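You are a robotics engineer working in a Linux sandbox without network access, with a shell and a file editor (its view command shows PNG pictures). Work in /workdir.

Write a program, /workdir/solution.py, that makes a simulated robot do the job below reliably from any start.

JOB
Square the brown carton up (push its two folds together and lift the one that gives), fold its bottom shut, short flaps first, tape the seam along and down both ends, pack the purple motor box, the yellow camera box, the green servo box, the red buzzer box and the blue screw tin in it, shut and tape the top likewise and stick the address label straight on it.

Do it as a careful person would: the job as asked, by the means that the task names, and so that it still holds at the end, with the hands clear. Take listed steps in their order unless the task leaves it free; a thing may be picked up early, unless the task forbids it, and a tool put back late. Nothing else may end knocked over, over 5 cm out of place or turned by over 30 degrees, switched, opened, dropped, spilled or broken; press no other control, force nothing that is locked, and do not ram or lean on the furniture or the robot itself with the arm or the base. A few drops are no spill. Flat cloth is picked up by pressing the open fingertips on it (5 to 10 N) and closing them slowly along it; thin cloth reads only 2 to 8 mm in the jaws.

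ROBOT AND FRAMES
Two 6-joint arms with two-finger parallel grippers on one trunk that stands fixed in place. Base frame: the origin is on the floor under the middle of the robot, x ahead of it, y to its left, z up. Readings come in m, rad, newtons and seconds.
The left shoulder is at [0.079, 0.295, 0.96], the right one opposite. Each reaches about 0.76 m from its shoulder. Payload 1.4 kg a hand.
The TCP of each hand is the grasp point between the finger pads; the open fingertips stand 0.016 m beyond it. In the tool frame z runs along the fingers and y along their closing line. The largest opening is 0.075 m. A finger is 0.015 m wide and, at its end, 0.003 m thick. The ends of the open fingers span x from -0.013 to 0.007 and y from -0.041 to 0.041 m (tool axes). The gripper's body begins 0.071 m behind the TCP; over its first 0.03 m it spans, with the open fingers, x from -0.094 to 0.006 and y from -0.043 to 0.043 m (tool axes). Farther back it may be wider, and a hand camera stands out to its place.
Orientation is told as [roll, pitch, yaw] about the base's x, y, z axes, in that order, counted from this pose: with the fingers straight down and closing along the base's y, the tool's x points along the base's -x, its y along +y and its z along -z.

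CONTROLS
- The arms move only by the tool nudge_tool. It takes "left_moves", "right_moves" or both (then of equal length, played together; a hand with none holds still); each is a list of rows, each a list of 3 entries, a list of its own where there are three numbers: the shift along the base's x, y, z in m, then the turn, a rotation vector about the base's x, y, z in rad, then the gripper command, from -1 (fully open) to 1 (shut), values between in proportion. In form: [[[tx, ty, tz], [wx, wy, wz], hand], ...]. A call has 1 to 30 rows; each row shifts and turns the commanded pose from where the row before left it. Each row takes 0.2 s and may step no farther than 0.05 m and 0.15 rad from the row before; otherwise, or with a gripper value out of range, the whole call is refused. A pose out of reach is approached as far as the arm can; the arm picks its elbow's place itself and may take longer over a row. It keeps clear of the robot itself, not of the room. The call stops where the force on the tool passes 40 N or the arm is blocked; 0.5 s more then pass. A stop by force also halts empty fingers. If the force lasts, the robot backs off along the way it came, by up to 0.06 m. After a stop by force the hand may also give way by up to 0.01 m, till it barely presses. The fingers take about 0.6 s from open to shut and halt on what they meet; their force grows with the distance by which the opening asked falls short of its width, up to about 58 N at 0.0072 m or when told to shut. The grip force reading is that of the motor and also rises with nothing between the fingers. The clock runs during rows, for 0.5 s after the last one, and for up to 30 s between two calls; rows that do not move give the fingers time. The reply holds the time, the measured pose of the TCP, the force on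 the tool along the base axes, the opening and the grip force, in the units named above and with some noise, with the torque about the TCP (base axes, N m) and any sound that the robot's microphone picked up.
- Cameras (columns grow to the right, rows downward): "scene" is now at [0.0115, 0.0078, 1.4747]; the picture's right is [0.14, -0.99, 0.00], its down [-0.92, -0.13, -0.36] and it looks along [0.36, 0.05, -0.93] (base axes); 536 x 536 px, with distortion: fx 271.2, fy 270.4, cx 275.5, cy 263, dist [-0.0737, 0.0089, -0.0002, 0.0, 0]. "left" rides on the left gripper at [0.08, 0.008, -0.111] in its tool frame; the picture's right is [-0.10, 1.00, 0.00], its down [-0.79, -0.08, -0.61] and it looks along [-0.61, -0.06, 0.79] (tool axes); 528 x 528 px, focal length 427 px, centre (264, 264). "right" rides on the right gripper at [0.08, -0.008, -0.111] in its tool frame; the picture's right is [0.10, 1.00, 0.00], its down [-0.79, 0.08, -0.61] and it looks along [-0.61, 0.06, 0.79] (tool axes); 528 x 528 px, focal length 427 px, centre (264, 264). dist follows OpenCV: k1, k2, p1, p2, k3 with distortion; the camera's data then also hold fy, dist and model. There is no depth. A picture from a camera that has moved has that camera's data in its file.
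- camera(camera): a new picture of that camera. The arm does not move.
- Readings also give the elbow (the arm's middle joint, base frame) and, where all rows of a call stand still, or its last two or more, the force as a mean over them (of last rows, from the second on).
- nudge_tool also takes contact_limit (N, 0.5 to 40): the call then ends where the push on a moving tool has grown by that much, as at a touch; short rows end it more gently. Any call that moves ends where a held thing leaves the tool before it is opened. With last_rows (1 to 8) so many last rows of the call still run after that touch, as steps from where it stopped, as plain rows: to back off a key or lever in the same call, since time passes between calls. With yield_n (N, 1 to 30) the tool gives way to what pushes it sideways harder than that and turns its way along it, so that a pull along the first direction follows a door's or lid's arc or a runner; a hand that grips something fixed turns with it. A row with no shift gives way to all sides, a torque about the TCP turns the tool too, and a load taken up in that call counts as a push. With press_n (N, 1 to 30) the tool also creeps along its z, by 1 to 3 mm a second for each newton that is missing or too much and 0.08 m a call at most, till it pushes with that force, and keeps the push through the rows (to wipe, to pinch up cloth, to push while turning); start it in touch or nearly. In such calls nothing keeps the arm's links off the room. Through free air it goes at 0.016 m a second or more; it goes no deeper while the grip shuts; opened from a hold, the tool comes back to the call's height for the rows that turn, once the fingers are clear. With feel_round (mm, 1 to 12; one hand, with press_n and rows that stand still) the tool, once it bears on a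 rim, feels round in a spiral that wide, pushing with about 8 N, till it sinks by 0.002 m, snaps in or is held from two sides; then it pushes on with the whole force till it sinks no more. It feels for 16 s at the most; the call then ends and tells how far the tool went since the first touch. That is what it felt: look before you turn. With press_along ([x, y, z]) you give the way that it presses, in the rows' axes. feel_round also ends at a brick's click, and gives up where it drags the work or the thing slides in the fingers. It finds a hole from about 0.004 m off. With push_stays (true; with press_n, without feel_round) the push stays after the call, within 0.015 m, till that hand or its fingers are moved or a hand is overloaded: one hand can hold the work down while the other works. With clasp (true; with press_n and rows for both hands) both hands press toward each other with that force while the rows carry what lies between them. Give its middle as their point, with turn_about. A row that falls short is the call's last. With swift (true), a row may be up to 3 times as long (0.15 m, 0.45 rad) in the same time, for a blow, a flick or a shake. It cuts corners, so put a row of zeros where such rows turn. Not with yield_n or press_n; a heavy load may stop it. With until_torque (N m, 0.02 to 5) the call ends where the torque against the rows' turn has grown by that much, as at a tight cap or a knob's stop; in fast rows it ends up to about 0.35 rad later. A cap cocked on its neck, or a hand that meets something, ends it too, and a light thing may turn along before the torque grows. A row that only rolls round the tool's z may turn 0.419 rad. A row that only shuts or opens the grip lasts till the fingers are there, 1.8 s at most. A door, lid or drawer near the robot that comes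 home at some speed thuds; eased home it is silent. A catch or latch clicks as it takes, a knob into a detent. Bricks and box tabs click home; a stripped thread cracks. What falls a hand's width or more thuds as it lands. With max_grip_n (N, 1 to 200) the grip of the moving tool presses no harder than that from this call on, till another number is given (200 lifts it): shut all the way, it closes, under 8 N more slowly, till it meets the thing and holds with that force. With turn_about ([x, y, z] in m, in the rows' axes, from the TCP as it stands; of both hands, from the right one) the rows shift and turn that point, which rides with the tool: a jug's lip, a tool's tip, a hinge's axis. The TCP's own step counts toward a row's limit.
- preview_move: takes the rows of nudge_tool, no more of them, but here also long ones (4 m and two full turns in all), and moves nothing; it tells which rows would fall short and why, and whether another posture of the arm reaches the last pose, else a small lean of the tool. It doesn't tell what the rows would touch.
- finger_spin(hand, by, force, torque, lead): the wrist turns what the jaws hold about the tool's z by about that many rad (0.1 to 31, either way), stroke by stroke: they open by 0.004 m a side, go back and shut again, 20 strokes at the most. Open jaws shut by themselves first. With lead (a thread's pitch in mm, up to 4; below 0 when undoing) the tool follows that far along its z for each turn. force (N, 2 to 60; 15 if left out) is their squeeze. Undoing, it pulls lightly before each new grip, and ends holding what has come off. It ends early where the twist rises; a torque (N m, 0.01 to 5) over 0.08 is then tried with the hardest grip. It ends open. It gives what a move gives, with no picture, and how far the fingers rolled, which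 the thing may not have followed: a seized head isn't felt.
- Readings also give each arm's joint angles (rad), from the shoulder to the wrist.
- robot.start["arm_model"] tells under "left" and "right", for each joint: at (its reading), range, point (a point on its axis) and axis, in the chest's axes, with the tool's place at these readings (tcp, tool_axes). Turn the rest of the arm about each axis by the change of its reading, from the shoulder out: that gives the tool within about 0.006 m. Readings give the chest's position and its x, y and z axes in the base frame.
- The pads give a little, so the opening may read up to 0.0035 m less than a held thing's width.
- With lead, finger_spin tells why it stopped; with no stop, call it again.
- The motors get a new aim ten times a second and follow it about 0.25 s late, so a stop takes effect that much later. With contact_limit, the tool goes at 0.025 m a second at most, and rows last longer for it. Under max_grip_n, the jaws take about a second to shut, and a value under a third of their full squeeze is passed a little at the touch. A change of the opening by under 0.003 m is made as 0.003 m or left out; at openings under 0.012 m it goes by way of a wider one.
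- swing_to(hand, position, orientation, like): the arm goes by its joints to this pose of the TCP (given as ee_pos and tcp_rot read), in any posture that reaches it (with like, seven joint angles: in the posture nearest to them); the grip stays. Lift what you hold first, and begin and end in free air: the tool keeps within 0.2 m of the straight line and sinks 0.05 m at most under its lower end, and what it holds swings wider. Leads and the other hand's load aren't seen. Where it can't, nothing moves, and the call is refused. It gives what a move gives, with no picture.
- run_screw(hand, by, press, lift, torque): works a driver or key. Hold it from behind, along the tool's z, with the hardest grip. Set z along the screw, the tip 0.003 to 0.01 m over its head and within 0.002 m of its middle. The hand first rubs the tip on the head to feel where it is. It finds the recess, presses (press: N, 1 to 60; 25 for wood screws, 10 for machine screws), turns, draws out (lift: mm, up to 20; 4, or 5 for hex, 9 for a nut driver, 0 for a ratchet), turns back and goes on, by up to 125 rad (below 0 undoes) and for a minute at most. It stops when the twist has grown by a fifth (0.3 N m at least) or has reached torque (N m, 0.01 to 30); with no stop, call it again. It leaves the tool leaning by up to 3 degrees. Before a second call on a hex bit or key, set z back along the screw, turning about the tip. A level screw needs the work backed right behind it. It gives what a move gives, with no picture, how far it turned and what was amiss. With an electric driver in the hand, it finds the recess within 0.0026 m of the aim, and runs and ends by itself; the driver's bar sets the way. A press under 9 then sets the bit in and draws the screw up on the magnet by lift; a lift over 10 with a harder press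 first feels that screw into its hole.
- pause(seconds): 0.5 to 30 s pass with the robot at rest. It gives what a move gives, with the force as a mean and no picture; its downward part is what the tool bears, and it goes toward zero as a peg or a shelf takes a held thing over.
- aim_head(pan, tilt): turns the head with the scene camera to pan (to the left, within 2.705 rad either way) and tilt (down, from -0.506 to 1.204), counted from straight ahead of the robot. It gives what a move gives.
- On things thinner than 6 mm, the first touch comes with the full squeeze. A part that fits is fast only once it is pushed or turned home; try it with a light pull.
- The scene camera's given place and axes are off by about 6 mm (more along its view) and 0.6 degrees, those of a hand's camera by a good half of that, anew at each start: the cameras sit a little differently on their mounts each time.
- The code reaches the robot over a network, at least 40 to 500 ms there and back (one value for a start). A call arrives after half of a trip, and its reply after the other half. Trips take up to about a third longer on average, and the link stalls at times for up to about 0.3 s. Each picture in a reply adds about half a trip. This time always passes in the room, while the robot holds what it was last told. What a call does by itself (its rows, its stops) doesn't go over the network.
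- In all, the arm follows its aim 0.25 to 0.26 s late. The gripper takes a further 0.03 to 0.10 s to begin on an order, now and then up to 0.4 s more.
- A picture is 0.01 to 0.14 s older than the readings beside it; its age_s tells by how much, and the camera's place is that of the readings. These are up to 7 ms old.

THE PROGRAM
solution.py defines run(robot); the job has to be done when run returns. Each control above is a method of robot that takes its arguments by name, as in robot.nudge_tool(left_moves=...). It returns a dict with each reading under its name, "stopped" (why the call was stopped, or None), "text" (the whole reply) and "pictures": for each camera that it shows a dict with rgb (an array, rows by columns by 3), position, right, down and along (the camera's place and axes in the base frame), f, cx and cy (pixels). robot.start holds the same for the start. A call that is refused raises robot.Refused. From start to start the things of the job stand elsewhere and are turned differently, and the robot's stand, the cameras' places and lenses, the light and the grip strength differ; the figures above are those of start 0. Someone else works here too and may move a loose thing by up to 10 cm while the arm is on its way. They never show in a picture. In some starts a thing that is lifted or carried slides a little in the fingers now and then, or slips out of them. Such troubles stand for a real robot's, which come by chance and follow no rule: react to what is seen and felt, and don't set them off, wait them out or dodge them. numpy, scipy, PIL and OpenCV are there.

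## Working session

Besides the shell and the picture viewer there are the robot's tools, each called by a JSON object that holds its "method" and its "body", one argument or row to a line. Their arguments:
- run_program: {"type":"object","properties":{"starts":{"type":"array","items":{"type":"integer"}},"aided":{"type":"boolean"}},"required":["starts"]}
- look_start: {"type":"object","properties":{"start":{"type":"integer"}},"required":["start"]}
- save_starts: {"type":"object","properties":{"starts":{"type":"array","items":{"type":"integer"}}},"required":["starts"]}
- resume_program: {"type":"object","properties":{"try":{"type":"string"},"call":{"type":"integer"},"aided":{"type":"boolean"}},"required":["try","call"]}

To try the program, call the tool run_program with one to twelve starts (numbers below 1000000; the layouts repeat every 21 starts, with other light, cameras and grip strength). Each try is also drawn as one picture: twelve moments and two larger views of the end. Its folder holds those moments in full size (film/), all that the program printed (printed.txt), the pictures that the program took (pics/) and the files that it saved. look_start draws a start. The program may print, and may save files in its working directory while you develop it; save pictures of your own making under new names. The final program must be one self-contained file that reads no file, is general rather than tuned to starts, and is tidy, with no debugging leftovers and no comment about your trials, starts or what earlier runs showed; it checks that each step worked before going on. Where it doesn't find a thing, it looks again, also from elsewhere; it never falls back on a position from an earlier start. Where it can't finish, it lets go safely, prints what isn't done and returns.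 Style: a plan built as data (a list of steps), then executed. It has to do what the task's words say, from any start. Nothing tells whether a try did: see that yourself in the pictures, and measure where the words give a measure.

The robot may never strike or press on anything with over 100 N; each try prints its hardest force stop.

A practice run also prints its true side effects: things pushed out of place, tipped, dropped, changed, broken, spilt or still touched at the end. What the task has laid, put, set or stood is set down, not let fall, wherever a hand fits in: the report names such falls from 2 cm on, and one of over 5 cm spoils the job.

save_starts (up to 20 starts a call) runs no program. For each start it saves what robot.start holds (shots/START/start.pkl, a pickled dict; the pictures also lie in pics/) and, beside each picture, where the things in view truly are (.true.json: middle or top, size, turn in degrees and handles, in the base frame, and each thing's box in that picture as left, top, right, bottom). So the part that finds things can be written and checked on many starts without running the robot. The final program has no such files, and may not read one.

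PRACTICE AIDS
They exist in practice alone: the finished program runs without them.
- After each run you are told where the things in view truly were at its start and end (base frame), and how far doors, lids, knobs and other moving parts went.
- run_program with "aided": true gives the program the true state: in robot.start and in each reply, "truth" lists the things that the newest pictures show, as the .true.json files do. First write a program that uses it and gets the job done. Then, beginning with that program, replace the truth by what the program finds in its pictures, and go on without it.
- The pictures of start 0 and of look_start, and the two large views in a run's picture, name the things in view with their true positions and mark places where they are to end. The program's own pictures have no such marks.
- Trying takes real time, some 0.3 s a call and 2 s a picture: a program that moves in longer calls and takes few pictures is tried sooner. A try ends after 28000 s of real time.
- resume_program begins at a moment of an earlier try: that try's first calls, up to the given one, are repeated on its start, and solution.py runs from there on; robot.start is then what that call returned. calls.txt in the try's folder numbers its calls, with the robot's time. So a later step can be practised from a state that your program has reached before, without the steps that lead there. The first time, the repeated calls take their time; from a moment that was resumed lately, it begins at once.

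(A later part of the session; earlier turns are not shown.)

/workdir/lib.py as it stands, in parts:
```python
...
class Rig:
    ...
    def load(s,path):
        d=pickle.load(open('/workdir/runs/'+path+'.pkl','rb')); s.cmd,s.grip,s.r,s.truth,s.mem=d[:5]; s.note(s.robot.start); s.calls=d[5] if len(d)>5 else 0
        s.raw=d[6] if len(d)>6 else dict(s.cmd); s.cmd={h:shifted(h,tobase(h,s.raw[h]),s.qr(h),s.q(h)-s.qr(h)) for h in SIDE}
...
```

View /workdir/v/a.png

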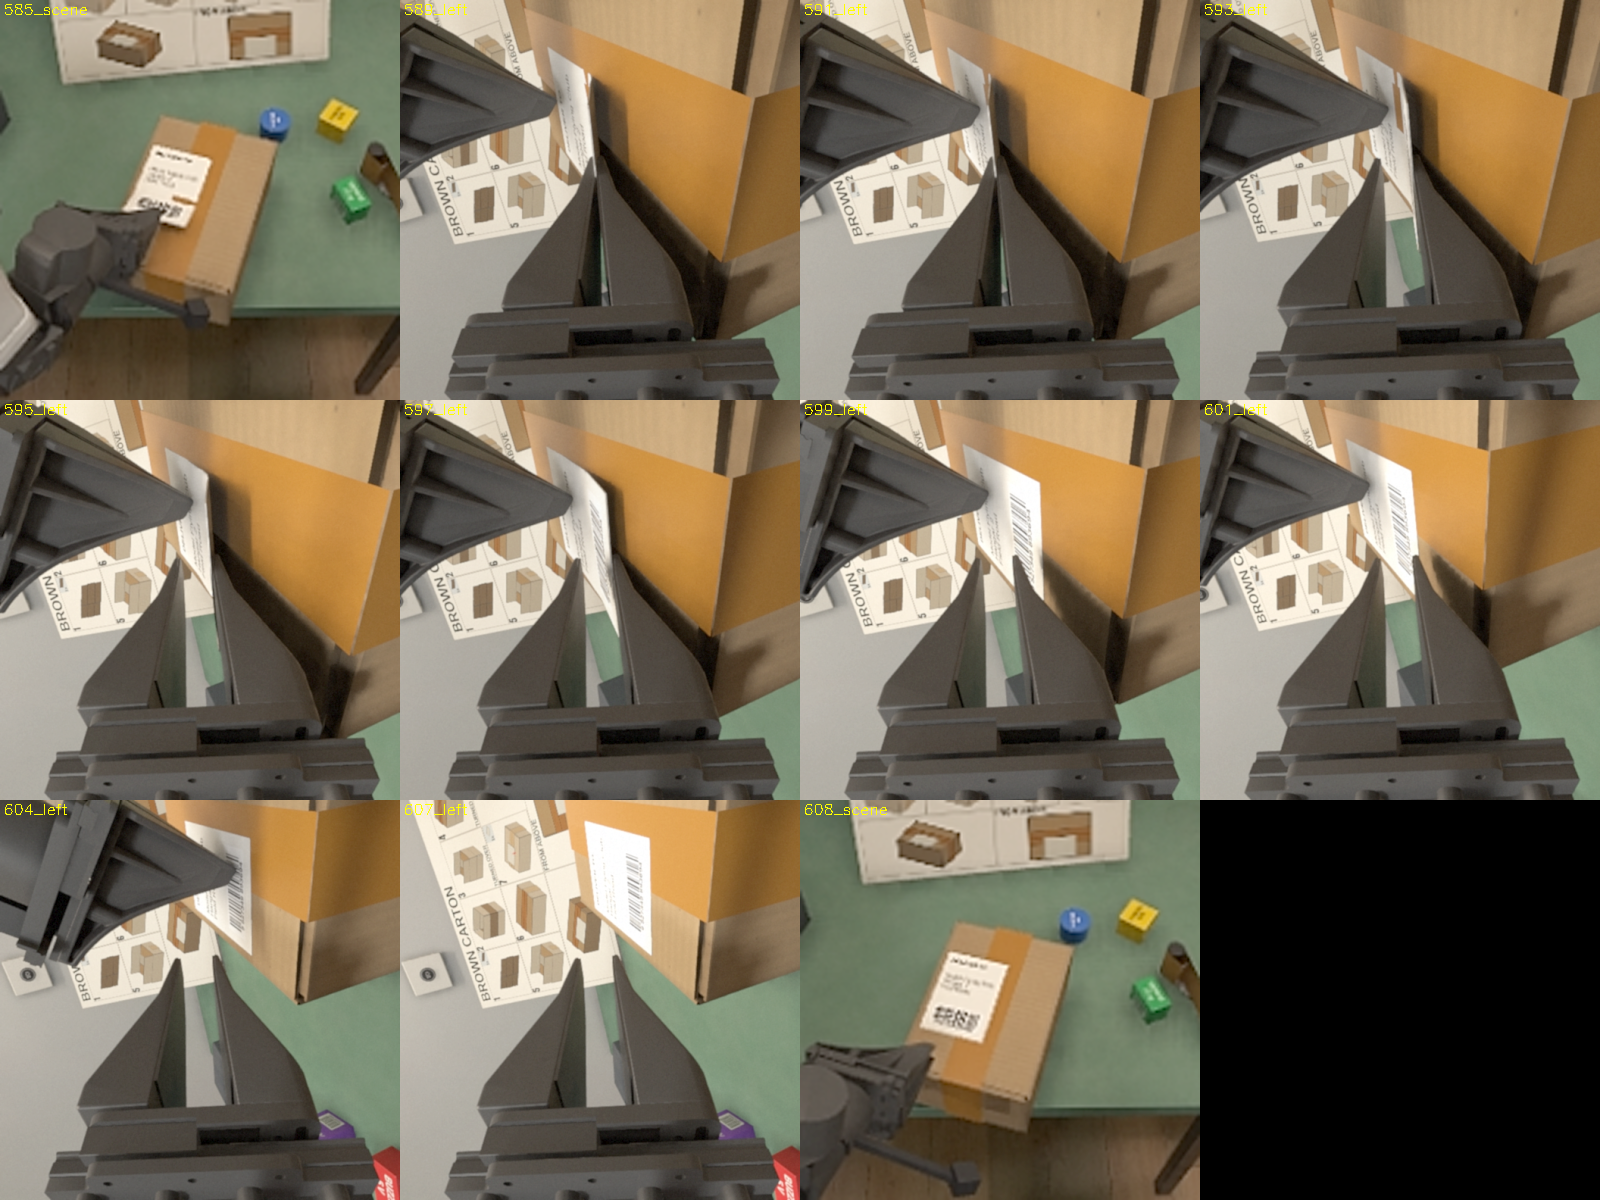

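```bash
cd /workdir; for r in 024 025 035 047 067; do echo "## $r"; tail -n +3 runs/${r}_*/solution.py; cut -c1-170 runs/${r}_*/printed.txt | head -24; done
```

```text
## 024
def run(robot):
    g=Rig(robot)
    g.note(robot.aim_head(pan=0,tilt=1.0))
    p=np.radians(35)
    RL=tool(V(np.sin(p),0,-np.cos(p)),Y)
    off=V(-0.003,0,0.016)
    RR=Rx(30)@DOWN
    R=V(0.415,-0.138-0.012,0.74)
    def tipnow():
        p,R=g.pose('left'); return p+R@off
    g.move(right=tip(R+Z*0.15,RR)+(1,),left=(None,None,1))
    g.swing('left',*at(V(0.35,0.105,0.85),RL,off))
    g.move(left=at(V(0.352,0.105,0.78),RL,off),right=tip(R+Z*0.025,RR),hold=2)
    g.move(right=(g.cmd['right'][0]-Z*0.05,None),contact_limit=3)
    g.move(left=(g.cmd['left'][0]-Z*0.05,None),contact_limit=3)
    t0=tipnow(); print(t0)
    g.move(left=[(g.cmd['left'][0]+Z*0.012,None),(g.cmd['left'][0]+V(-0.045,0,0.012),None)],step=0.01)
    want=t0+V(-0.038,0,-0.0065)
    g.move(left=at(want,RL,off),step=0.01)
    for i in range(7):
        e=want-tipnow()
        g.move(left=(g.cmd['left'][0]+e*Z*0.8+X*0.004,None)); print(tipnow(),brief(g,['left bottom flap']))
    g.look('left')
    for i in range(3):
        g.move(left=(g.cmd['left'][0]+V(0,0,-0.003),None),hold=1)
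        print(tipnow(),g.force('left'),brief(g,['left bottom flap']))
    g.look('left')
    g.save('a')
    b=g.truth['brown carton']; c=np.array(b['centre'])+Rz(b['yaw'])@V(0.11,-0.035,0); c[2]=0.7445; print(c)
    def arc(a):
        a=np.radians(a); g.move(right=tip(c+0.135*V(0,-np.cos(a),np.sin(a)),Rx(min(45,30+np.degrees(a)))@DOWN),hold=1,step=0.015)
        print(g.force('left'),g.force('right'),brief(g))
    for a in (0,10,20,35,50,65,80,95,110,125):
        arc(a)
        if a==20 and g.truth['brown carton left wall']['now']<5: return
    g.look('left');g.look('right')
    g.save('b')
    for a in (110,95,80,65,50): arc(a)
  STOPPED stopped in row 2 (right hand): the force on the tool changed by as much as was asked; the comma
  STOPPED stopped in row 2 (left hand): the force on the tool changed by as much as was asked; the comman
[0.3513 0.1065 0.7579]
[0.3153 0.1069 0.7521] LB=0 [0.458, 0.121, 0.742] y-91 t0
[0.319  0.1074 0.752 ] LB=0 [0.458, 0.121, 0.742] y-91 t0
[0.3237 0.1076 0.7509] LB=0 [0.458, 0.121, 0.742] y-91 t0
[0.3282 0.1067 0.7516] LB=0 [0.458, 0.121, 0.742] y-91 t0
[0.332  0.1056 0.7516] LB=0 [0.458, 0.121, 0.742] y-91 t0
[0.3354 0.1071 0.7504] LB=0 [0.458, 0.121, 0.742] y-91 t0
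[0.3395 0.1074 0.7511] LB=0 [0.461, 0.12, 0.742] y-91 t0
[0.3395 0.1075 0.7491] [-3.2  2.8  4.6] LB=0 [0.461, 0.12, 0.742] y-91 t0
[0.3414 0.1078 0.7484] [-4.3  1.6  9.1] LB=0 [0.464, 0.119, 0.742] y-92 t0
[0.344 0.108 0.748] [-4.8  2.3 11.5] LB=0 [0.467, 0.117, 0.742] y-93 t0
CHECKPOINT a call 30 clock 23.7
[0.4263 0.009  0.7445]
[-3.2  1.4  8.4] [-0.8 -4.4  2.8] LW=2 LB=0 ? FB=-0 BB=0 [0.468, 0.121, 0.742] y-92 t0
[-3.1  2.6  7.8] [ 5.6 -1.9 -3. ] LW=7 LB=0 ? FB=-0 BB=0 [0.468, 0.121, 0.743] y-92 t0
[-1.8  2.4  6.3] [ 3.  -3.4 -3.6] LW=13 LB=0 RB=-0 FB=-0 BB=0 [0.468, 0.124, 0.748] y-91 t3
[-1.2  1.7  6.6] [ 1.2 -4.9 -2.8] LW=25 LB=0 RB=-0 FB=0 BB=0 [0.468, 0.129, 0.75] y-90 t5
[-1.3  1.6  6.5] [ 1.3 -3.5 -2.2] LW=42 LB=0 RB=-0 FB=2 BB=0 [0.468, 0.131, 0.743] y-90 t2
[-0.8  1.1  5.3] [ 1.9 -2.4 -1.8] LW=56 LB=0 RB=-0 FB=1 BB=0 [0.468, 0.131, 0.743] y-90 t2
[-0.3  1.1  5.8] [-5.4 -4.3  0.7] LW=72 LB=0 RB=-0 FB=1 BB=0 [0.469, 0.131, 0.744] y-90 t2
[-2.2  0.7  7. ] [-5.2 -4.6  0.4] LW=87 LB=0 RB=-0 FB=-0 BB=0 [0.469, 0.131, 0.742] y-90 t0
[-1.4  1.5  6.1] [-6.2 -5.2  0.2] LW=102 LB=0 RB=-0 FB=-0 BB=0 [0.469, 0.131, 0.742] y-90 t0
## 025
def run(robot):
    g=Rig(robot); g.load('024_start4/b')
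    c=V(0.4263,0.021,0.7445)
    def arc(A):
        g.move(right=[tip(c+0.13*V(0,-np.cos(np.radians(a)),np.sin(np.radians(a))),Rx(np.interp(a,[110,150],[45,25]))@DOWN) for a in A],hold=1,step=0.02)
        print(A[-1],g.force('left'),g.force('right'),brief(g,['left wall']),g.r['clock'])
    arc([133]); arc([120,105,90,75,60]); 
    arc([75,90,105,120,133]); g.note(robot.pause(seconds=10)); arc([120,105,90,75,60]); 
    arc([75,90,105,120,135,145]); arc([135,120,105,90,75])
    g.note(robot.pause(seconds=20)); print(brief(g))
    g.save('a')
    arc([90,105,120,135,145,152]); arc([135,120,105,90,75])
    g.save('b')
133 [0.3 2.5 6.3] [-6.3 -5.6  0.9] LW=133 [0.469, 0.132, 0.742] y-90 t0 40.0
60 [-1.1  1.3  5.9] [ 5.7  2.  -1.9] LW=74 [0.469, 0.132, 0.742] y-90 t0 42.9
133 [-1.1  1.7  5.7] [-7.4 -5.2  0.8] LW=134 [0.469, 0.132, 0.742] y-90 t0 45.8
60 [-1.2  1.5  6. ] [ 5.4  1.5 -1.2] LW=90 [0.469, 0.132, 0.742] y-90 t0 59.3
145 [0.9 1.8 4.9] [ -0.6 -14.6  22. ] LW=135 [0.469, 0.136, 0.742] y-89 t0 62.6
75 [-1.1  1.3  6.6] [ 4.8  2.1 -2.2] LW=91 [0.469, 0.135, 0.742] y-89 t0 65.5
LW=91 LB=0 RB=-0 FB=-0 BB=0 [0.469, 0.135, 0.742] y-89 t0
CHECKPOINT a call 67 clock 86.2
  STOPPED stopped in row 12 (right hand): the force on the tool passed its limit at 41 N (the readings ar
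152 [0.  0.6 1.9] [ 2.6 -0.6  2.3] LW=135 [0.469, 0.144, 0.743] y-89 t1 89.5
75 [-0.9  0.4  1.4] [ 6.2  2.5 -0.3] LW=92 [0.469, 0.143, 0.742] y-89 t0 92.2
CHECKPOINT b call 71 clock 92.2
## 035
def pinchR(psi,pitch,s=1):
    p=np.radians(pitch); return Rz(psi)@tool(V(np.sin(p),0,-np.cos(p)),s*Y)
def tumble(P,psi,al,pitch,s=1):
    B=P+Rz(psi)@Ry(al)@V(-0.163,0,0.155); R=pinchR(psi,pitch,s); return B-0.058*R[:,2],R
def fold(g,h,a,r=0.06,gap=0.002):
    c,R=g.mem['f']; n=R[:,0]*SIDE[h]; c=c+n*0.112+Z*0.042
    a=np.radians(a); d=-np.sin(a)*n+np.cos(a)*Z; o=np.cos(a)*n+np.sin(a)*Z
    R=tool(-Z*np.cos(0.65)-n*np.sin(0.65)+X*0.15,n)
    return at(c+r*d+gap*o,R,V(-0.002,0,0.016))
def run(robot):
    g=Rig(robot); g.load('032_start4/a'); h='left'
    P0=V(0.587,0.136,0.74); P1=V(0.40,0.136,0.74)
    for w in [[tumble(P0,0,20,60),tumble((P0+P1)/2,0,22,58)],[tumble(P1+X*0.03,0,28,52),tumble(P1,0,36,46)],[tumble(P1,0,46,38),tumble(P1,0,57,30),tumble(P1,0,68,28)]]:
        g.move(left=w,step=0.015,turn=0.06); print(state(g))
    R=g.cmd[h][1]
    g.move(left=(None,None,0.2),hold=3); print(state(g))
    g.move(left=[(P1+Ry(a)@V(-0.163-0.058,0,0.155),R) for a in (75,82,90)],step=0.01); print(state(g))
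    g.move(left=(g.cmd[h][0]+V(-0.01,0,0.06),R)); print(state(g)); g.mem['f']=g.mem['carton']
    g.save('a')
    g.move(left=(g.cmd['left'][0]+V(-0.05,0.15,0.03),None,1),right=(None,None,1))
    g.move(**{h:jway(g,h,fold(g,h,0,gap=0.04)[0]+Z*0.04,fold(g,h,0)[1]) for h in SIDE})
    g.move(**{h:fold(g,h,0,gap=0.02) for h in SIDE}); print(state(g))
    g.save('b')
    def go(A,**kw): g.move(**{h:[fold(g,h,a) for a in A] for h in SIDE},step=0.01,**kw); print(A[-1],g.force('left'),g.force('right'),state(g),g.r['clock'])
    go([0,15,30]); go([45,60]); go([75,90])
    if g.truth['brown carton left bottom flap']['now']<50: return
    g.save('c')
    go([75,60,45,30,15]); go([30,45,60,75,90]); g.note(robot.pause(seconds=30)); go([75,60,45,30,15])
    go([30,45,60,75,90,105,120,130]); g.look('left'); g.look('right');  go([115,100,85,70,55])
    go([70,85,100,115,130]);  g.note(robot.pause(seconds=15)); go([115,100,85,70,55])
    g.save('d')
c=[0.412 0.131 0.856] ex=[0.01 1.   0.01] ez=[ 0.92 -0.01 -0.38] BT=-1 LT=1 RT=-0 BW=92 RW=88 LW=88 BB=-10 LB=0 RB=-0 FB=0
c=[0.345 0.135 0.875] ex=[-0.    1.    0.01] ez=[ 0.79  0.01 -0.61] BT=-1 LT=1 RT=-0 FT=2 BW=92 RW=88 LW=88 BB=-7 LB=0 RB=-0 FB=0
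c=[0.427 0.135 0.882] ex=[-0.02  1.    0.  ] ez=[ 0.42  0.01 -0.91] BT=-1 BW=93 RW=87 LW=87 BB=2 LB=0 RB=-0 FB=0
c=[0.432 0.135 0.881] ex=[-0.02  1.    0.  ] ez=[ 0.39  0.01 -0.92] BT=-1 BW=93 RW=87 LW=87 BB=-4 LB=0 RB=-0 FB=0
c=[0.472 0.135 0.861] ex=[-0.  1. -0.] ez=[-0. -0. -1.] BT=-1 BW=94 RW=86 LW=86 BB=-4 LB=0 RB=-0 FB=0
c=[0.474 0.135 0.861] ex=[ 0.  1. -0.] ez=[-0. -0. -1.] BT=-1 BW=94 RW=86 LW=86 BB=-4 LB=0 RB=-0 FB=0
CHECKPOINT a call 86 clock 108.5
c=[0.474 0.136 0.862] ex=[-0.  1. -0.] ez=[ 0. -0. -1.] RT=-0 LT=1 RW=86 LW=86 LB=0 RB=-0 FB=0 BB=-4
CHECKPOINT b call 90 clock 115.0
30 [5.6 6.3 3.6] [ -6.3 -10.7  -1.2] c=[0.473 0.132 0.861] ex=[-0.01  1.   -0.  ] ez=[ 0. -0. -1.] RT=-0 BW=94 RW=86 LW=86 RB=16 LB=22 FB=0 BB=-4 116.8
60 [-0.6  7.7 12.7] [-2.1 -6.9  2.4] c=[0.511 0.124 0.862] ex=[-0.19  0.98 -0.01] ez=[-0.02 -0.01 -1.  ] LT=1 BW=119 RW=61 LW=61 LB=40 RB=14 FB=-21 BB=-5 118.3
90 [-4.7 12.9 25.9] [ 0.8 -6.5 10.9] c=[0.525 0.123 0.861] ex=[-0.19  0.98 -0.01] ez=[-0.02 -0.01 -1.  ] LT=1 BW=119 RW=61 LW=61 LB=55 RB=9 FB=-39 BB=-5 119.8
CHECKPOINT c call 96 clock 119.8
15 [-5.2 -0.6 -1.8] [6.8 5.3 0.2] c=[0.518 0.095 0.877] ex=[-0.29  0.95 -0.14] ez=[-0.   -0.15 -0.99] RT=-1 BW=105 RW=75 LW=75 LB=26 RB=5 FB=-35 BB=-5 122.5
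90 [-3.7 12.6 24.3] [ 1.1 -8.4 14.5] c=[0.529 0.111 0.86 ] ex=[-0.14  0.99 -0.01] ez=[-0.03 -0.02 -1.  ] LT=1 BW=121 RW=59 LW=59 LB=53 FB=-41 RB=6 BB=-5 125.2
15 [-6.2 -1.5 -1.4] [6.4 4.5 1.2] c=[0.518 0.088 0.875] ex=[-0.28  0.96 -0.1 ] ez=[-0.05 -0.12 -0.99] FT=-0 BW=105 RW=75 LW=75 LB=30 FB=-36 RB=4 BB=-5 158.5
  STOPPED stopped in row 15 (left hand): the force on the tool passed its limit at 45 N (the readings are
130 [-4.7  5.4 11.5] [-6.9 -7.3  6.5] c=[0.541 0.1   0.858] ex=[-0.17  0.99 -0.01] ez=[-0.03 -0.02 -1.  ] LT=1 BW=127 RW=52 LW=52 LB=48 FB=-46 RB=3 BB=-5 162.2
  STOPPED stopped in row 6 (left hand): the force on the tool passed its limit at 49 N (the readings are 
55 [-5.6  7.3 14.7] [-8.1 -7.  10.4] c=[0.543 0.1   0.858] ex=[-0.17  0.99 -0.01] ez=[-0.03 -0.02 -1.  ] LT=2 BW=127 RW=53 LW=53 LB=49 FB=-46 RB=3 BB=-5 164.2
  STOPPED stopped in row 10 (left hand): the force on the tool passed its limit at 49 N (the readings are
130 [-5.6  6.7 13. ] [-6.2 -6.7  6.3] c=[0.546 0.097 0.858] ex=[-0.18  0.98 -0.01] ez=[-0.03 -0.02 -1.  ] LT=-0 BW=128 RW=52 LW=52 LB=48 FB=-47 RB=3 BB=-5 166.8
  STOPPED stopped in row 6 (left hand): the force on the tool passed its limit at 43 N (the readings are 
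55 [-3.4  6.8 15.8] [-2.4 -5.2  9.9] c=[0.548 0.097 0.858] ex=[-0.17  0.98 -0.01] ez=[-0.03 -0.02 -1.  ] LT=0 BW=127 RW=53 LW=53 LB=49 FB=-48 RB=3 BB=-5 184.2
## 047
def run(robot):
    g=Rig(robot); g.load('035_start4/a'); print(st(g))
    g.move(left=(g.cmd['left'][0]+V(-0.03,0.0,0.04),None))
    drag(g,'left',-X,(V(0.45,0.02),Y)); g.save('a')
    shortflap(g,'left',Y); g.save('b')
    shortflap(g,'right',-Y); g.save('c')
c=[0.474 0.135 0.861] yaw=90 up=-1.00 LW=86 BB=-4 LB=0 RB=-0 FB=0
drag pitch 14
dragged c=[0.453 0.025 0.861] yaw=90 up=-1.00 LW=88 FB=2 RB=-0 LB=0 BB=-4
CHECKPOINT a call 98 clock 123.1
braced c=[0.453 0.03  0.861] yaw=90 up=-1.00 RB=-0 FB=2 LB=0 BB=-4
30 [-5.7  6.8  1.4] [-2.  4.  2.] [ 4. -7. -2.] c=[0.453 0.03  0.861] yaw=90 up=-1.00 LW=87 LB=20 RB=-0 FB=1 BB=-4
60 [-0.8  3.1  5.3] [0. 0. 1.] [ 5. -7. -4.] c=[0.455 0.029 0.861] yaw=90 up=-1.00 LW=88 LB=56 RB=-0 FB=1 BB=-4
90 [4.2 1.2 9.9] [ 0. -1.  1.] [ 5. -5. -4.] c=[0.455 0.029 0.862] yaw=90 up=-1.00 LW=88 LB=89 RB=-0 FB=1 BB=-5
  STOPPED stopped in row 2 (left hand): the held thing left the tool; the commanded pose is now the measu
squeezed 0.0053 c=[0.463 0.034 0.865] yaw=91 up=-1.00 LW=88 LB=172 RB=-0 FB=1
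creased c=[0.463 0.034 0.861] yaw=91 up=-1.00 LW=88 LB=93 RB=0 FB=1 BB=-6
CHECKPOINT b call 127 clock 152.6
braced c=[0.464 0.025 0.861] yaw=92 up=-1.00 LW=88 LB=93 RB=0 FB=1
30 [-6.6 -7.   0.6] [-1. -6. -1.] [ 2. 10. -2.] c=[0.466 0.026 0.861] yaw=93 up=-1.00 LW=87 RB=16 LB=92 FB=1 BB=-6
60 [-6.5 -9.4  0.8] [-2. -2.  1.] [ 2. 14. -3.] c=[0.467 0.029 0.861] yaw=94 up=-1.00 LW=88 RB=56 LB=92 FB=1 BB=-6
90 [-6.7 -4.7  1.8] [-3.  2.  2.] [ 1.  5. -2.] c=[0.466 0.029 0.862] yaw=92 up=-1.00 LW=91 RB=94 LB=92 FB=1 BB=-6
  STOPPED stopped in row 2 (right hand): the held thing left the tool; the commanded pose is now the meas
squeezed 0.0056 c=[0.467 0.024 0.863] yaw=94 up=-1.00 LW=89 RB=172 LB=92 FB=1
creased c=[0.466 0.019 0.861] yaw=94 up=-1.00 LW=89 RB=94 LB=92 FB=1 BB=-6
CHECKPOINT c call 156 clock 181.3
## 067
def run(robot):
    g=Rig(robot); g.load('049_start4/a'); print(st(g))
    drag(g,'left',-X+Y,(V(0.455,-0.01),Rz(165)@X)) if 0 else drag(g,'left',Rz(60)@X,(V(0.455,-0.01),Rz(165)@X)); g.save('a')
    longflaps(g,Rz(75)@X,dwell=10); park(g,'left'); park(g,'right'); print(st(g)); take_gun(g); print(st(g)); g.save('b')
    c,t=box(g)
    goto(g,'left',holdpose(c,t,0.08,0.115,45),0.055); s=Servo(g,'left'); s.go(holdpose(c,t,0.08,0.10,45,w=0.055))
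    for z in(0.085,0.07,0.058,0.05,0.047): s.go(holdpose(c,t,0.08,z,45,w=0.055-(0.085-z)*0.5))
    g.move(left=(g.cmd['left'][0]-Z*0.003,None),hold=2); print(g.force('left'),st(g)); c,t=box(g)
    goto(g,'right',gunpose(g,c-t*0.16-Z*0.008,t,78)); regun(g); r=Roll(g,c,t)
    r.go(-0.145,-0.008,78); r.go(-0.14,-0.008,78); regun(g); r.go(-0.135,-0.008,78); print(guninfo(g,t)); g.mem['b']=r.b; g.save('c')
c=[0.484 0.001 0.861] yaw=150 up=-1.00 LW=87 FB=-0 LB=92 RB=94 BB=-6
drag pitch 28
dragged c=[ 0.454 -0.012  0.861] yaw=163 up=-1.00 LW=87 BB=-4 LB=92 RB=93 FB=-0
CHECKPOINT a call 179 clock 213.9
30 (array([7.3, 4.6, 3.9]), array([ 1.,  5., -2.]), array([ -5., -15.,   6.])) (array([-6.1, -8.2,  1.9]), array([-3., -3., -2.]), array([ 8., 10.,  2.])) c=[ 0.456 -0.01
60 (array([-5.8,  8.7,  0.3]), array([ 0., -2.,  3.]), array([ -6., -15.,   4.])) (array([-8.7, -8.9,  1. ]), array([-1.,  1.,  0.]), array([11., 12.,  4.])) c=[ 0.455 -0
90 (array([-4.7,  4.5,  2.9]), array([-2., -5.,  5.]), array([-2., -5., -1.])) (array([-2.1, -2. ,  6.1]), array([3., 5., 3.]), array([ 6.,  2., -4.])) c=[ 0.456 -0.014  
c=[ 0.456 -0.014  0.861] yaw=163 up=-1.00 LW=88 BB=90 FB=90 LB=92
folded c=[ 0.456 -0.014  0.861] yaw=163 up=-1.00 LW=88 FB=53 BB=53 LB=92 RB=93
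c=[ 0.455 -0.014  0.861] yaw=163 up=-1.00 LW=88 FB=53 BB=53 LB=92
 t=277.7 right p=[ 0.4731 -0.4325  0.8759] err=[-0.2 -8.4 -9.1] rot=[-2.6  0.4  0.1] F=[ 1.2  0.  -7. ] T=[-0.35, -0.07, -0.06] open=0.0217 g=54.2
c=[ 0.456 -0.014  0.861] yaw=162 up=-1.00 BB=53 LB=92
CHECKPOINT b call 219 clock 277.7
[0.4 0.  7.5] c=[ 0.455 -0.015  0.861] yaw=163 up=-1.00 LW=87 LB=92 FB=89 BB=90
[-139.8   -4.    -6.4] true [-138.2   -3.6   -6.2] e 78 w.z 0.1 w.t -0.7 c=[ 0.455 -0.015  0.86
CHECKPOINT c call 236 clock 300.2
```

```bash
cd /workdir; python3 lay.py; cat ba.py; cat t18.py
```

```text
from lib import *
from scipy.sparse import coo_matrix
from scipy.sparse.csgraph import connected_components
SIFT=cv2.SIFT_create(nfeatures=900,contrastThreshold=0.03,enable_precise_upscale=True)
def hand_mask(cam,h):
    m=np.full(cam.rgb.shape[:2],255,np.uint8)
    if h!='scene':
        s=25*SIDE[h]*0
        for poly in ([(0,330),(135,195),(170,195),(170,390),(360,390),(360,185),(395,185),(528,330),(528,528),(0,528)],): cv2.fillPoly(m,[np.array(poly)],0)
    return m
def features(cam,h):
    g=cv2.cvtColor(cam.rgb,cv2.COLOR_RGB2GRAY); g=np.clip(g*(230/np.percentile(g,99)),0,255).astype(np.uint8)
    k,d=SIFT.detectAndCompute(g,hand_mask(cam,h)); uv=np.array([a.pt for a in k]); d=np.sqrt(d/d.sum(1,keepdims=True))
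    r=cam.ray(uv)@cam.R; return r[:,:2],d.astype(np.float32),np.array([a.size for a in k])
def match(A,B,ca,cb):
    S=A[1]@B[1].T; j=S.argmax(1); i=np.arange(len(j)); top=np.partition(S,-2,axis=1)[:,-2:]
    ok=(S.argmax(0)[j]==i)&(1-top[:,1]<0.64*(1-top[:,0])); i,j=i[ok],j[ok]
    if len(i)<10: return None
    ra=np.c_[A[0][i],np.ones(len(i))]@ca.R.T; rb=np.c_[B[0][j],np.ones(len(j))]@cb.R.T
    H,inl=cv2.findHomography(A[0][i],B[0][j],cv2.RANSAC,2.0/427)
    if H is None or inl.sum()<12: return None
    inl=inl[:,0]>0; return i[inl],j[inl]
def tracks(F,cams):
    off=np.cumsum([0]+[len(f[0]) for f in F]); E=[]
    for a in range(len(F)):
        for b in range(a):
            m=match(F[a],F[b],cams[a],cams[b])
            if m is not None: E.append(np.c_[m[0]+off[a],m[1]+off[b]])
    E=np.vstack(E); n,lab=connected_components(coo_matrix((np.ones(len(E)),E.T),shape=(off[-1],)*2),directed=False)
    pic=np.repeat(np.arange(len(F)),np.diff(off)); xy=np.vstack([f[0] for f in F]); sz=np.concatenate([f[2] for f in F])
    keep=np.bincount(lab)[lab]>=4; lab=np.unique(lab[keep],return_inverse=True)[1]
    return pic[keep],lab,xy[keep],sz[keep]
def triangulate(P,R,pic,lab,xy):
    r=np.einsum('nij,nj->ni',R[pic],np.c_[xy,np.ones(len(xy))]); r/=np.linalg.norm(r,axis=1)[:,None]; M=np.eye(3)-r[:,:,None]*r[:,None]
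    n=lab.max()+1; A=np.zeros((n,3,3)); b=np.zeros((n,3)); np.add.at(A,lab,M); np.add.at(b,lab,np.einsum('nij,nj->ni',M,P[pic]))
    return np.linalg.solve(A+1e-9*np.eye(3),b[...,None])[...,0],np.linalg.eigvalsh(A)[:,0]
def skew(v):
    S=np.zeros(v.shape[:-1]+(3,3)); S[...,0,1],S[...,0,2],S[...,1,2]=-v[...,2],v[...,1],-v[...,0]; return S-np.swapaxes(S,-1,-2)
def reduced(P,R,Xp,pic,lab,xy,f,scale,sig):
    """normal equations over per-picture (shift, turn) with the points eliminated"""
    d=Xp[lab]-P[pic]; c=np.einsum('nji,nj->ni',R[pic],d); z=np.maximum(c[:,2],0.02); e=(c[:,:2]/z[:,None]-xy)*f[pic,None]; en=np.linalg.norm(e,axis=1)
    w=1/(1+(en/scale)**2)/sig**2; Jc=np.zeros((len(z),2,3)); Jc[:,0,0]=Jc[:,1,1]=1/z; Jc[:,:,2]=-c[:,:2]/z[:,None]**2
    JX=Jc@np.swapaxes(R[pic],1,2)*f[pic,None,None]; JP=np.concatenate([-JX,JX@skew(d)],2); N,n=len(P),len(Xp)
    T=lambda A:np.swapaxes(A,1,2)*w[:,None,None]
    U=np.zeros((N,6,6)); Vv=np.zeros((n,3,3))+np.eye(3)*10; W=np.zeros((N,n,6,3)); gp=np.zeros((N,6)); gx=np.zeros((n,3))
    np.add.at(U,pic,T(JP)@JP); np.add.at(Vv,lab,T(JX)@JX); np.add.at(W,(pic,lab),T(JP)@JX); np.add.at(gp,pic,(T(JP)@e[...,None])[...,0]); np.add.at(gx,lab,(T(JX)@e[...,None])[...,0])
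    Vi=np.linalg.inv(Vv); Wf=W.transpose(0,2,1,3).reshape(6*N,3*n); Yf=(W@Vi).transpose(0,2,1,3).reshape(6*N,3*n)
    S=-Yf@Wf.T
    for i in range(N): S[6*i:6*i+6,6*i:6*i+6]+=U[i]
    return S,gp.ravel()-Yf@gx.ravel(),lambda dp:-(Vi@(gx+(dp@Wf).reshape(n,3))[...,None])[...,0],en
from ba import *
from t10 import observe,sres,moved,COL
D,AM=pickle.load(open('runs/053_start4/cal.pkl','rb')); P,R,Xp,pic,lab,xy,f=pickle.load(open('v/ba53.pkl','rb')); n1=len(D)
S1,g,back,en=reduced(P,R,Xp,pic,lab,xy,f,0.7,0.5*np.ones(len(lab)))
xh=np.c_[P-[d[1].p for d in D],logr(R@np.swapaxes([d[1].R for d in D],1,2))].ravel(); b1=S1@xh-g
D=D+pickle.load(open('runs/052_start4/cal.pkl','rb'))[0]; N=len(D); P0=np.array([d[1].p for d in D]); R0=np.array([d[1].R for d in D])
T=[t for t in D[n1][2] if 'size' in t and 'centre' in t]; O=[observe(d[1],T) for d in D]
def Jq(h,q,pc): Pj,A,p,Rt=chain(h,q); return np.vstack([np.cross(A,pc-Pj).T,A.T])
def build(extra,x=None,anchor=True):
    cols=[];sig=[];names=[]
    def add(name,blocks,s):
        k=len(s); M=np.zeros((N,6,k))
        for i,B in blocks: M[i]=B
        cols.append(M.reshape(6*N,k)); sig.extend(s); names.append((name,k))
    def mount(i): Z3=np.zeros((3,3)); return np.block([[R0[i],Z3],[Z3,R0[i]]])
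    def rigid(i,o): return np.block([[np.eye(3),-skew(P0[i]-o)],[np.zeros((3,3)),np.eye(3)]])
    add('scene',[(i,mount(i)) for i in range(N) if D[i][0]=='scene'],[.006]*3+[.008]*3)
    if 'world' in extra: add('world',[(i,rigid(i,V(0,0,0.96))) for i in range(N)],[.01]*6)
    for h in SIDE:
        I=[i for i in range(N) if D[i][0]==h]; add(h[0]+' mount',[(i,mount(i)) for i in I],[.003]*3+[.005]*3)
        add(h[0]+' off',[(i,Jq(h,D[i][3],P0[i])) for i in I],[.04]*6)
        add(h[0]+' grav',[(i,Jq(h,D[i][3],P0[i])*gravity(h,D[i][3])) for i in I],[1e-5,.002,.002,.005,.01,.01])
        add(h[0]+' play',[(i,Jq(h,D[i][3],P0[i])*np.tanh(gravity(h,D[i][3])/0.05)) for i in I],[1e-5,1e-5,1e-5,.004,.004,1e-5])
        if 'base' in extra: add(h[0]+' base',[(i,rigid(i,V(0.06,0.3*SIDE[h],0.96))) for i in I],[.006]*6)
        if 'scale' in extra: add(h[0]+' scale',[(i,Jq(h,D[i][3],P0[i])*(D[i][3]-V(0,0.3,1.3,0.5,1.57,0))) for i in I],[.02]*6)
        if 'len' in extra:
            def L(i): Pj,A,p,Rt=chain(h,D[i][3]); return np.vstack([np.array([unit(Pj[k+1]-Pj[k]) for k in range(4)]).T,np.zeros((3,4))])
            add(h[0]+' len',[(i,L(i)) for i in I],[.004]*4)
    for i in range(N):
        if D[i][0]!='scene': add(i,[(i,Jq(D[i][0],D[i][3],P0[i]))],[0.002]*6)
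    A=np.hstack(cols)*sig; x=np.zeros((N,6))
    for sc in(15,8,4,2,1.5):
        S=np.zeros((6*N,6*N)); b=np.zeros(6*N); S[:6*n1,:6*n1]=S1; b[:6*n1]=b1; c0=0; allr=[]
        for i in range(N):
            if not O[i] or not anchor: continue
            fn=lambda y:(lambda r:(r-r.mean(1,keepdims=True)*0.8).ravel())(sres(moved(D[i][1],y),O[i]).reshape(-1,12)); r=fn(x[i]); J=np.array([(fn(x[i]+e*1e-4)-r)/1e-4 for e in np.eye(6)]).T; w=1/(1+(r/sc)**2)/max(sc,2.5)**2
            y=J@x[i]-r; S[6*i:6*i+6,6*i:6*i+6]+=J.T*w@J; b[6*i:6*i+6]+=J.T*w@y; allr.append(r)
        H=A.T@S@A+np.eye(A.shape[1]); u=np.linalg.solve(H,A.T@b); x=(A@u).reshape(N,6)
    d=x[:n1].ravel()-xh; r=np.concatenate(allr); print(extra,'sfm',round(d@S1@d+2*d@g),'prior',round(u@u),'sil',np.log(1+(r/1.5)**2).sum().round(),np.median(abs(r)).round(2),'logdet',np.linalg.slogdet(H)[1].round())
    th=u*sig; sd=np.sqrt(np.diag(np.linalg.inv(H)))*sig; k=0
    for nm,c in names:
        if isinstance(nm,str) and 'play' not in nm: print('   ',nm,(th[k:k+c]*1000).round(1),(sd[k:k+c]*1000).round(1) if nm in('world',) else '')
        k+=c
for e in([],['world'],['base'],['len'],['world','len','scale']): build(e)
```

View /workdir/v/a.png

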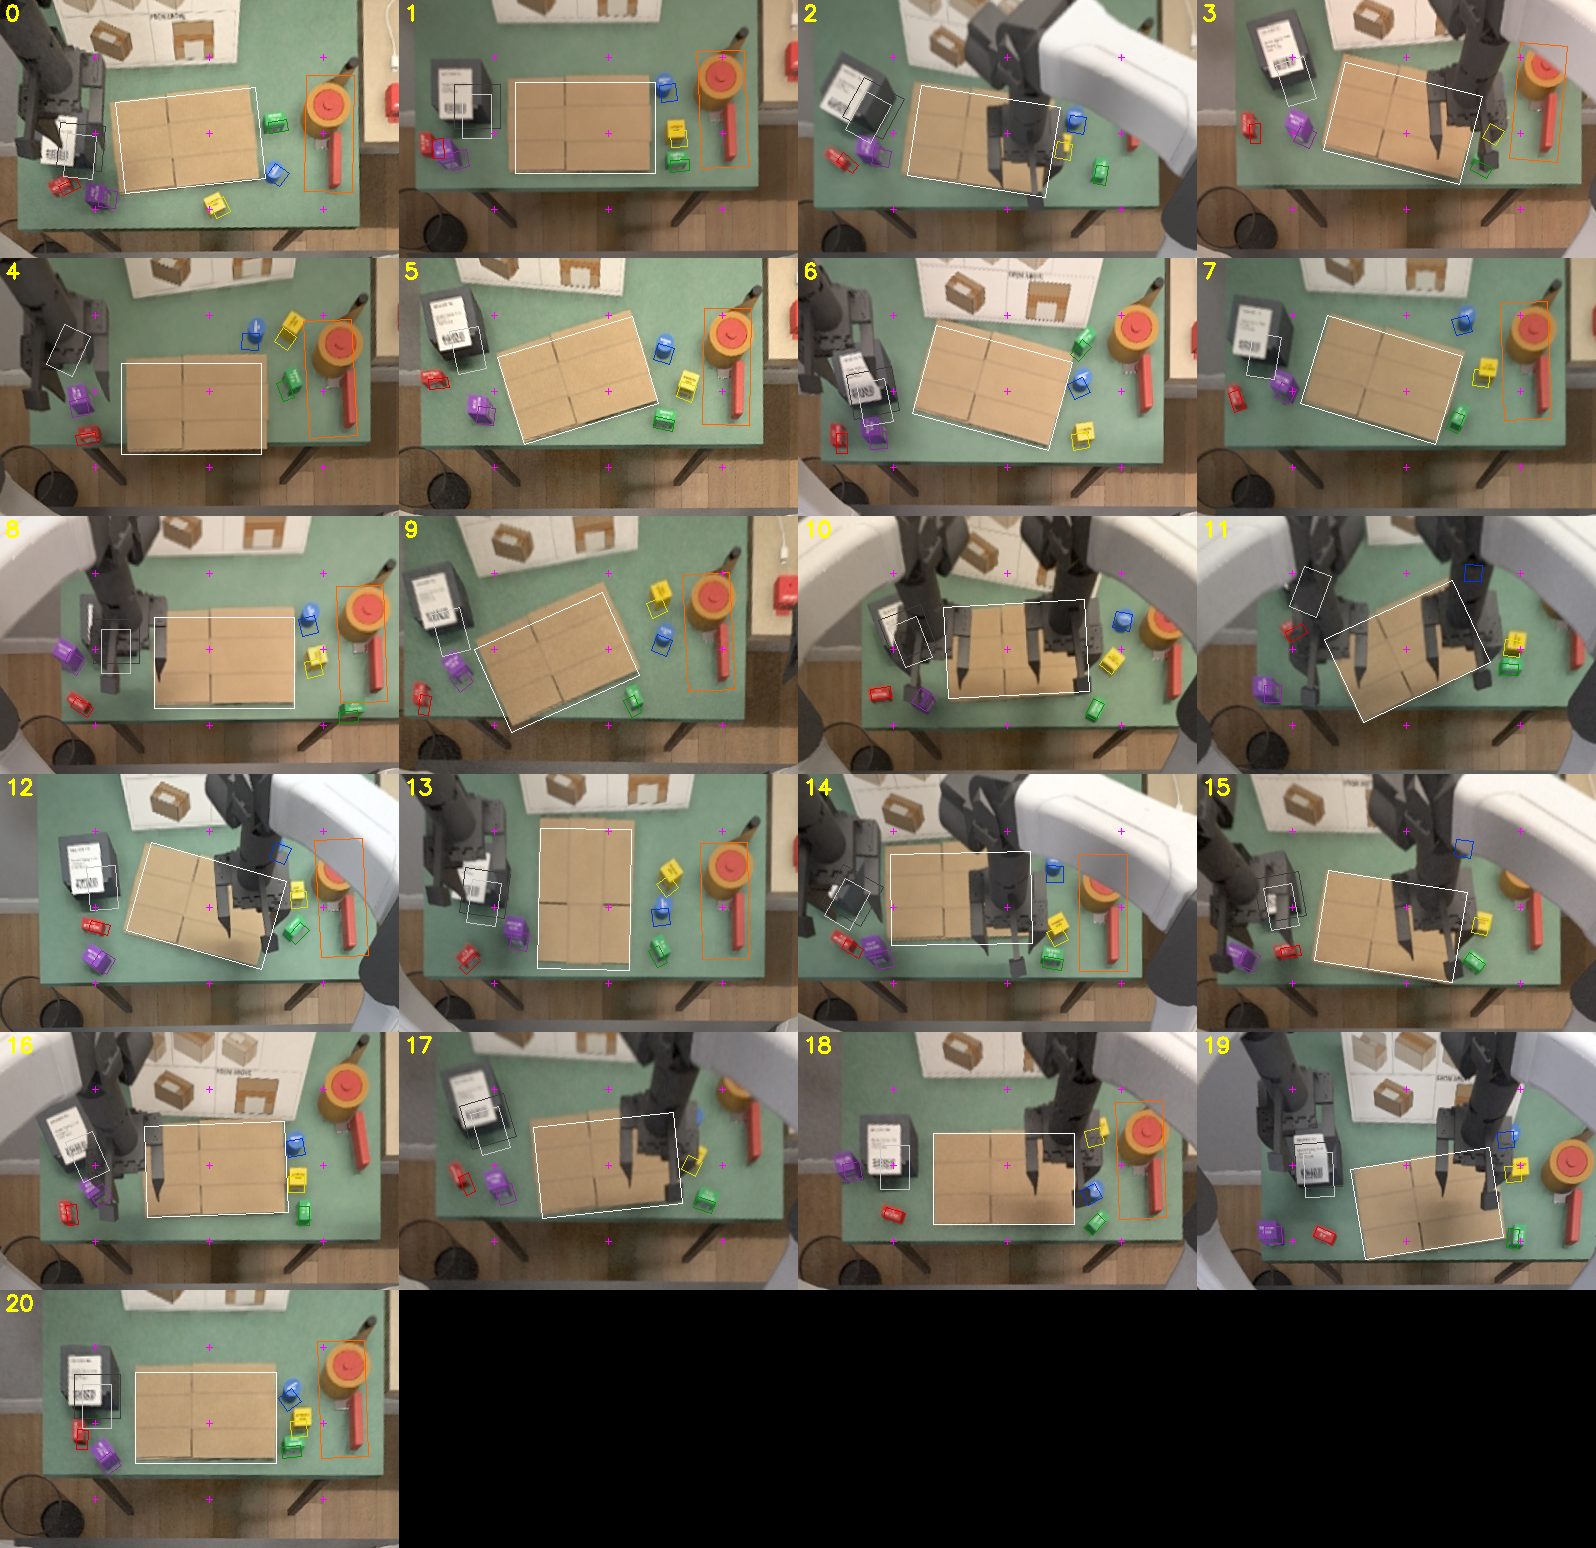

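```bash
cd /workdir; tail -n +3 runs/032_*/solution.py | head -20 | cut -c1-200; python3 - <<'E'
import pickle,numpy as np
for s in range(21):
    d=pickle.load(open(f'shots/{s}/start.pkl','rb'))
    if s==0: print([k for k in d], {k:v for k,v in d['pictures']['scene'].items() if k!='rgb'})
    print(s,d['chest position'],np.round(d['left_ee_pos'],2),np.round(d['right_ee_pos'],2),d['pictures']['scene']['rgb'].shape[:2],round(d['pictures']['scene']['f']),d['pictures']['left']['rgb'].shape[:2],round(d['pictures']['left']['f']),round(d['pictures']['right']['f']))
E
grep -n "out of reach" -r runs/08*/calls.txt | head -2 | cut -c1-300
```

```text
def pinchR(psi,pitch,s=1):
    p=np.radians(pitch); return Rz(psi)@tool(V(np.sin(p),0,-np.cos(p)),s*Y)
def tumble(P,psi,al,pitch,s):
    B=P+Rz(psi)@Ry(al)@V(-0.163,0,0.155); R=pinchR(psi,pitch,s); return B-0.058*R[:,2],R
def plan(s):
    P0=V(0.587,0.136,0.74); psi=0; P1=V(0.47,0.07,0.74)-Rz(psi)@X*0.078
    W=[tumble(P0,0,0,65,s),tumble(P0,0,20,55,s),tumble((P0+P1)/2,psi/2,22,50,s),tumble(P1+X*0.03,psi,28,45,s),tumble(P1,psi,36,40,s)]
    W+=[tumble(P1,psi,a,np.interp(a,[25,60,90],[45,20,35]),s) for a in range(46,91,11)]
    return W
if __name__=='__main__':
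  for h in SIDE:
    for s in (1,-1):
        print(h,s,[float(round(margin(h,p,R),2)) for p,R in plan(s)])
def run(robot):
    g=Rig(robot); g.load('025_start4/a'); s=1; h='left'
    p,R=g.cmd['left']
    g.move(left=[(p+V(-0.03,0,0.02),None),(p+V(-0.05,0.0,0.12),None,-0.6)],right=(g.cmd['right'][0]+V(0,-0.15,0.08),None))
    W=plan(s); p,R=W[0]
    g.move(left=jway(g,h,p-0.05*R[:,2]-Z*0.015,R),hold=1); g.show(h); g.look(h)
    g.move(left=(p-Z*0.018,R),step=0.015,hold=1); g.look(h)
['stopped', 'text', 'clock', 'left_ee_pos', 'left_tcp_rot', 'left_ft_force', 'left_ft_torque', 'left_opening', 'left_grasp_force', 'left_joint angles', 'left_elbow', 'right_ee_pos', 'right_tcp_rot', 'right_ft_force', 'right_ft_torque', 'right_opening', 'right_grasp_force', 'right_joint angles', 'right_elbow', 'chest position', 'chest axes', 'head pan, tilt', 'pictures', 'arm_model'] {'position': array([0.0115, 0.0078, 1.4747]), 'right': array([ 0.1354, -0.9908,  0.    ]), 'down': array([-0.9235, -0.1262, -0.3624]), 'along': array([ 0.359 ,  0.0491, -0.932 ]), 'f': 271.2, 'cx': 275.5, 'cy': 263.0, 'fy': 270.4, 'dist': array([-0.0737,  0.0089, -0.0002,  0.    ,  0.    ]), 'model': 'radial', 'age_s': 0.033}
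0 [-0.0, -0.0001, 0.9602] [0.33 0.22 0.98] [ 0.29 -0.4   0.99] (536, 536) 271 (528, 528) 427 427
1 [-0.0001, -0.0, 0.96] [0.22 0.51 0.95] [ 0.29 -0.41  1.01] (536, 536) 316 (528, 528) 427 427
2 [0.0, -0.0, 0.96] [0.22 0.51 0.99] [ 0.27 -0.03  0.96] (536, 536) 259 (528, 528) 427 427
3 [0.0001, 0.0, 0.96] [0.3  0.56 0.96] [ 0.32 -0.09  0.96] (536, 536) 268 (528, 528) 427 427
4 [-0.0002, -0.0001, 0.96] [0.32 0.23 1.01] [ 0.29 -0.41  0.97] (536, 536) 262 (528, 528) 427 427
5 [-0.0, 0.0001, 0.96] [0.26 0.59 0.96] [ 0.29 -0.41  0.95] (536, 536) 314 (528, 528) 427 427
6 [-0.0, 0.0, 0.9599] [0.37 0.3  0.96] [ 0.29 -0.41  1.01] (536, 536) 270 (528, 528) 427 427
7 [-0.0, 0.0001, 0.96] [0.22 0.51 1.  ] [ 0.29 -0.41  0.95] (536, 536) 283 (528, 528) 427 427
8 [-0.0002, 0.0001, 0.9599] [0.31 0.13 0.96] [ 0.27 -0.45  0.95] (536, 536) 247 (528, 528) 427 427
9 [-0.0, 0.0, 0.9599] [0.19 0.53 1.  ] [ 0.31 -0.37  0.95] (536, 536) 260 (528, 528) 427 427
10 [0.0001, -0.0, 0.9599] [0.31 0.13 0.96] [ 0.32 -0.09  0.96] (536, 536) 259 (528, 528) 427 427
11 [-0.0001, -0.0001, 0.96] [0.31 0.13 0.96] [ 0.32 -0.09  0.96] (536, 536) 244 (528, 528) 427 427
12 [-0.0001, 0.0, 0.9599] [0.24 0.49 1.02] [ 0.32 -0.09  0.96] (536, 536) 299 (528, 528) 427 427
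13 [0.0, 0.0001, 0.96] [0.36 0.23 0.98] [ 0.35 -0.48  0.95] (536, 536) 305 (528, 528) 427 427
14 [0.0, -0.0002, 0.96] [0.31 0.25 1.  ] [0.27 0.   0.96] (536, 536) 307 (528, 528) 427 427
15 [0.0001, -0.0002, 0.9599] [0.3  0.26 0.96] [ 0.27 -0.04  0.98] (536, 536) 287 (528, 528) 427 427
16 [-0.0, 0.0001, 0.9601] [0.31 0.14 0.96] [ 0.28 -0.44  0.95] (536, 536) 317 (528, 528) 427 427
17 [0.0001, 0.0001, 0.96] [0.3  0.56 0.96] [ 0.33 -0.08  0.96] (536, 536) 243 (528, 528) 427 427
18 [-0.0, 0.0002, 0.9599] [0.29 0.57 0.96] [ 0.32 -0.08  0.96] (536, 536) 261 (528, 528) 427 427
19 [-0.0001, -0.0001, 0.9599] [0.38 0.19 0.96] [ 0.32 -0.1   0.96] (536, 536) 318 (528, 528) 427 427
20 [-0.0001, -0.0001, 0.9599] [0.24 0.49 0.98] [ 0.28 -0.44  0.95] (536, 536) 256 (528, 528) 427 427
```

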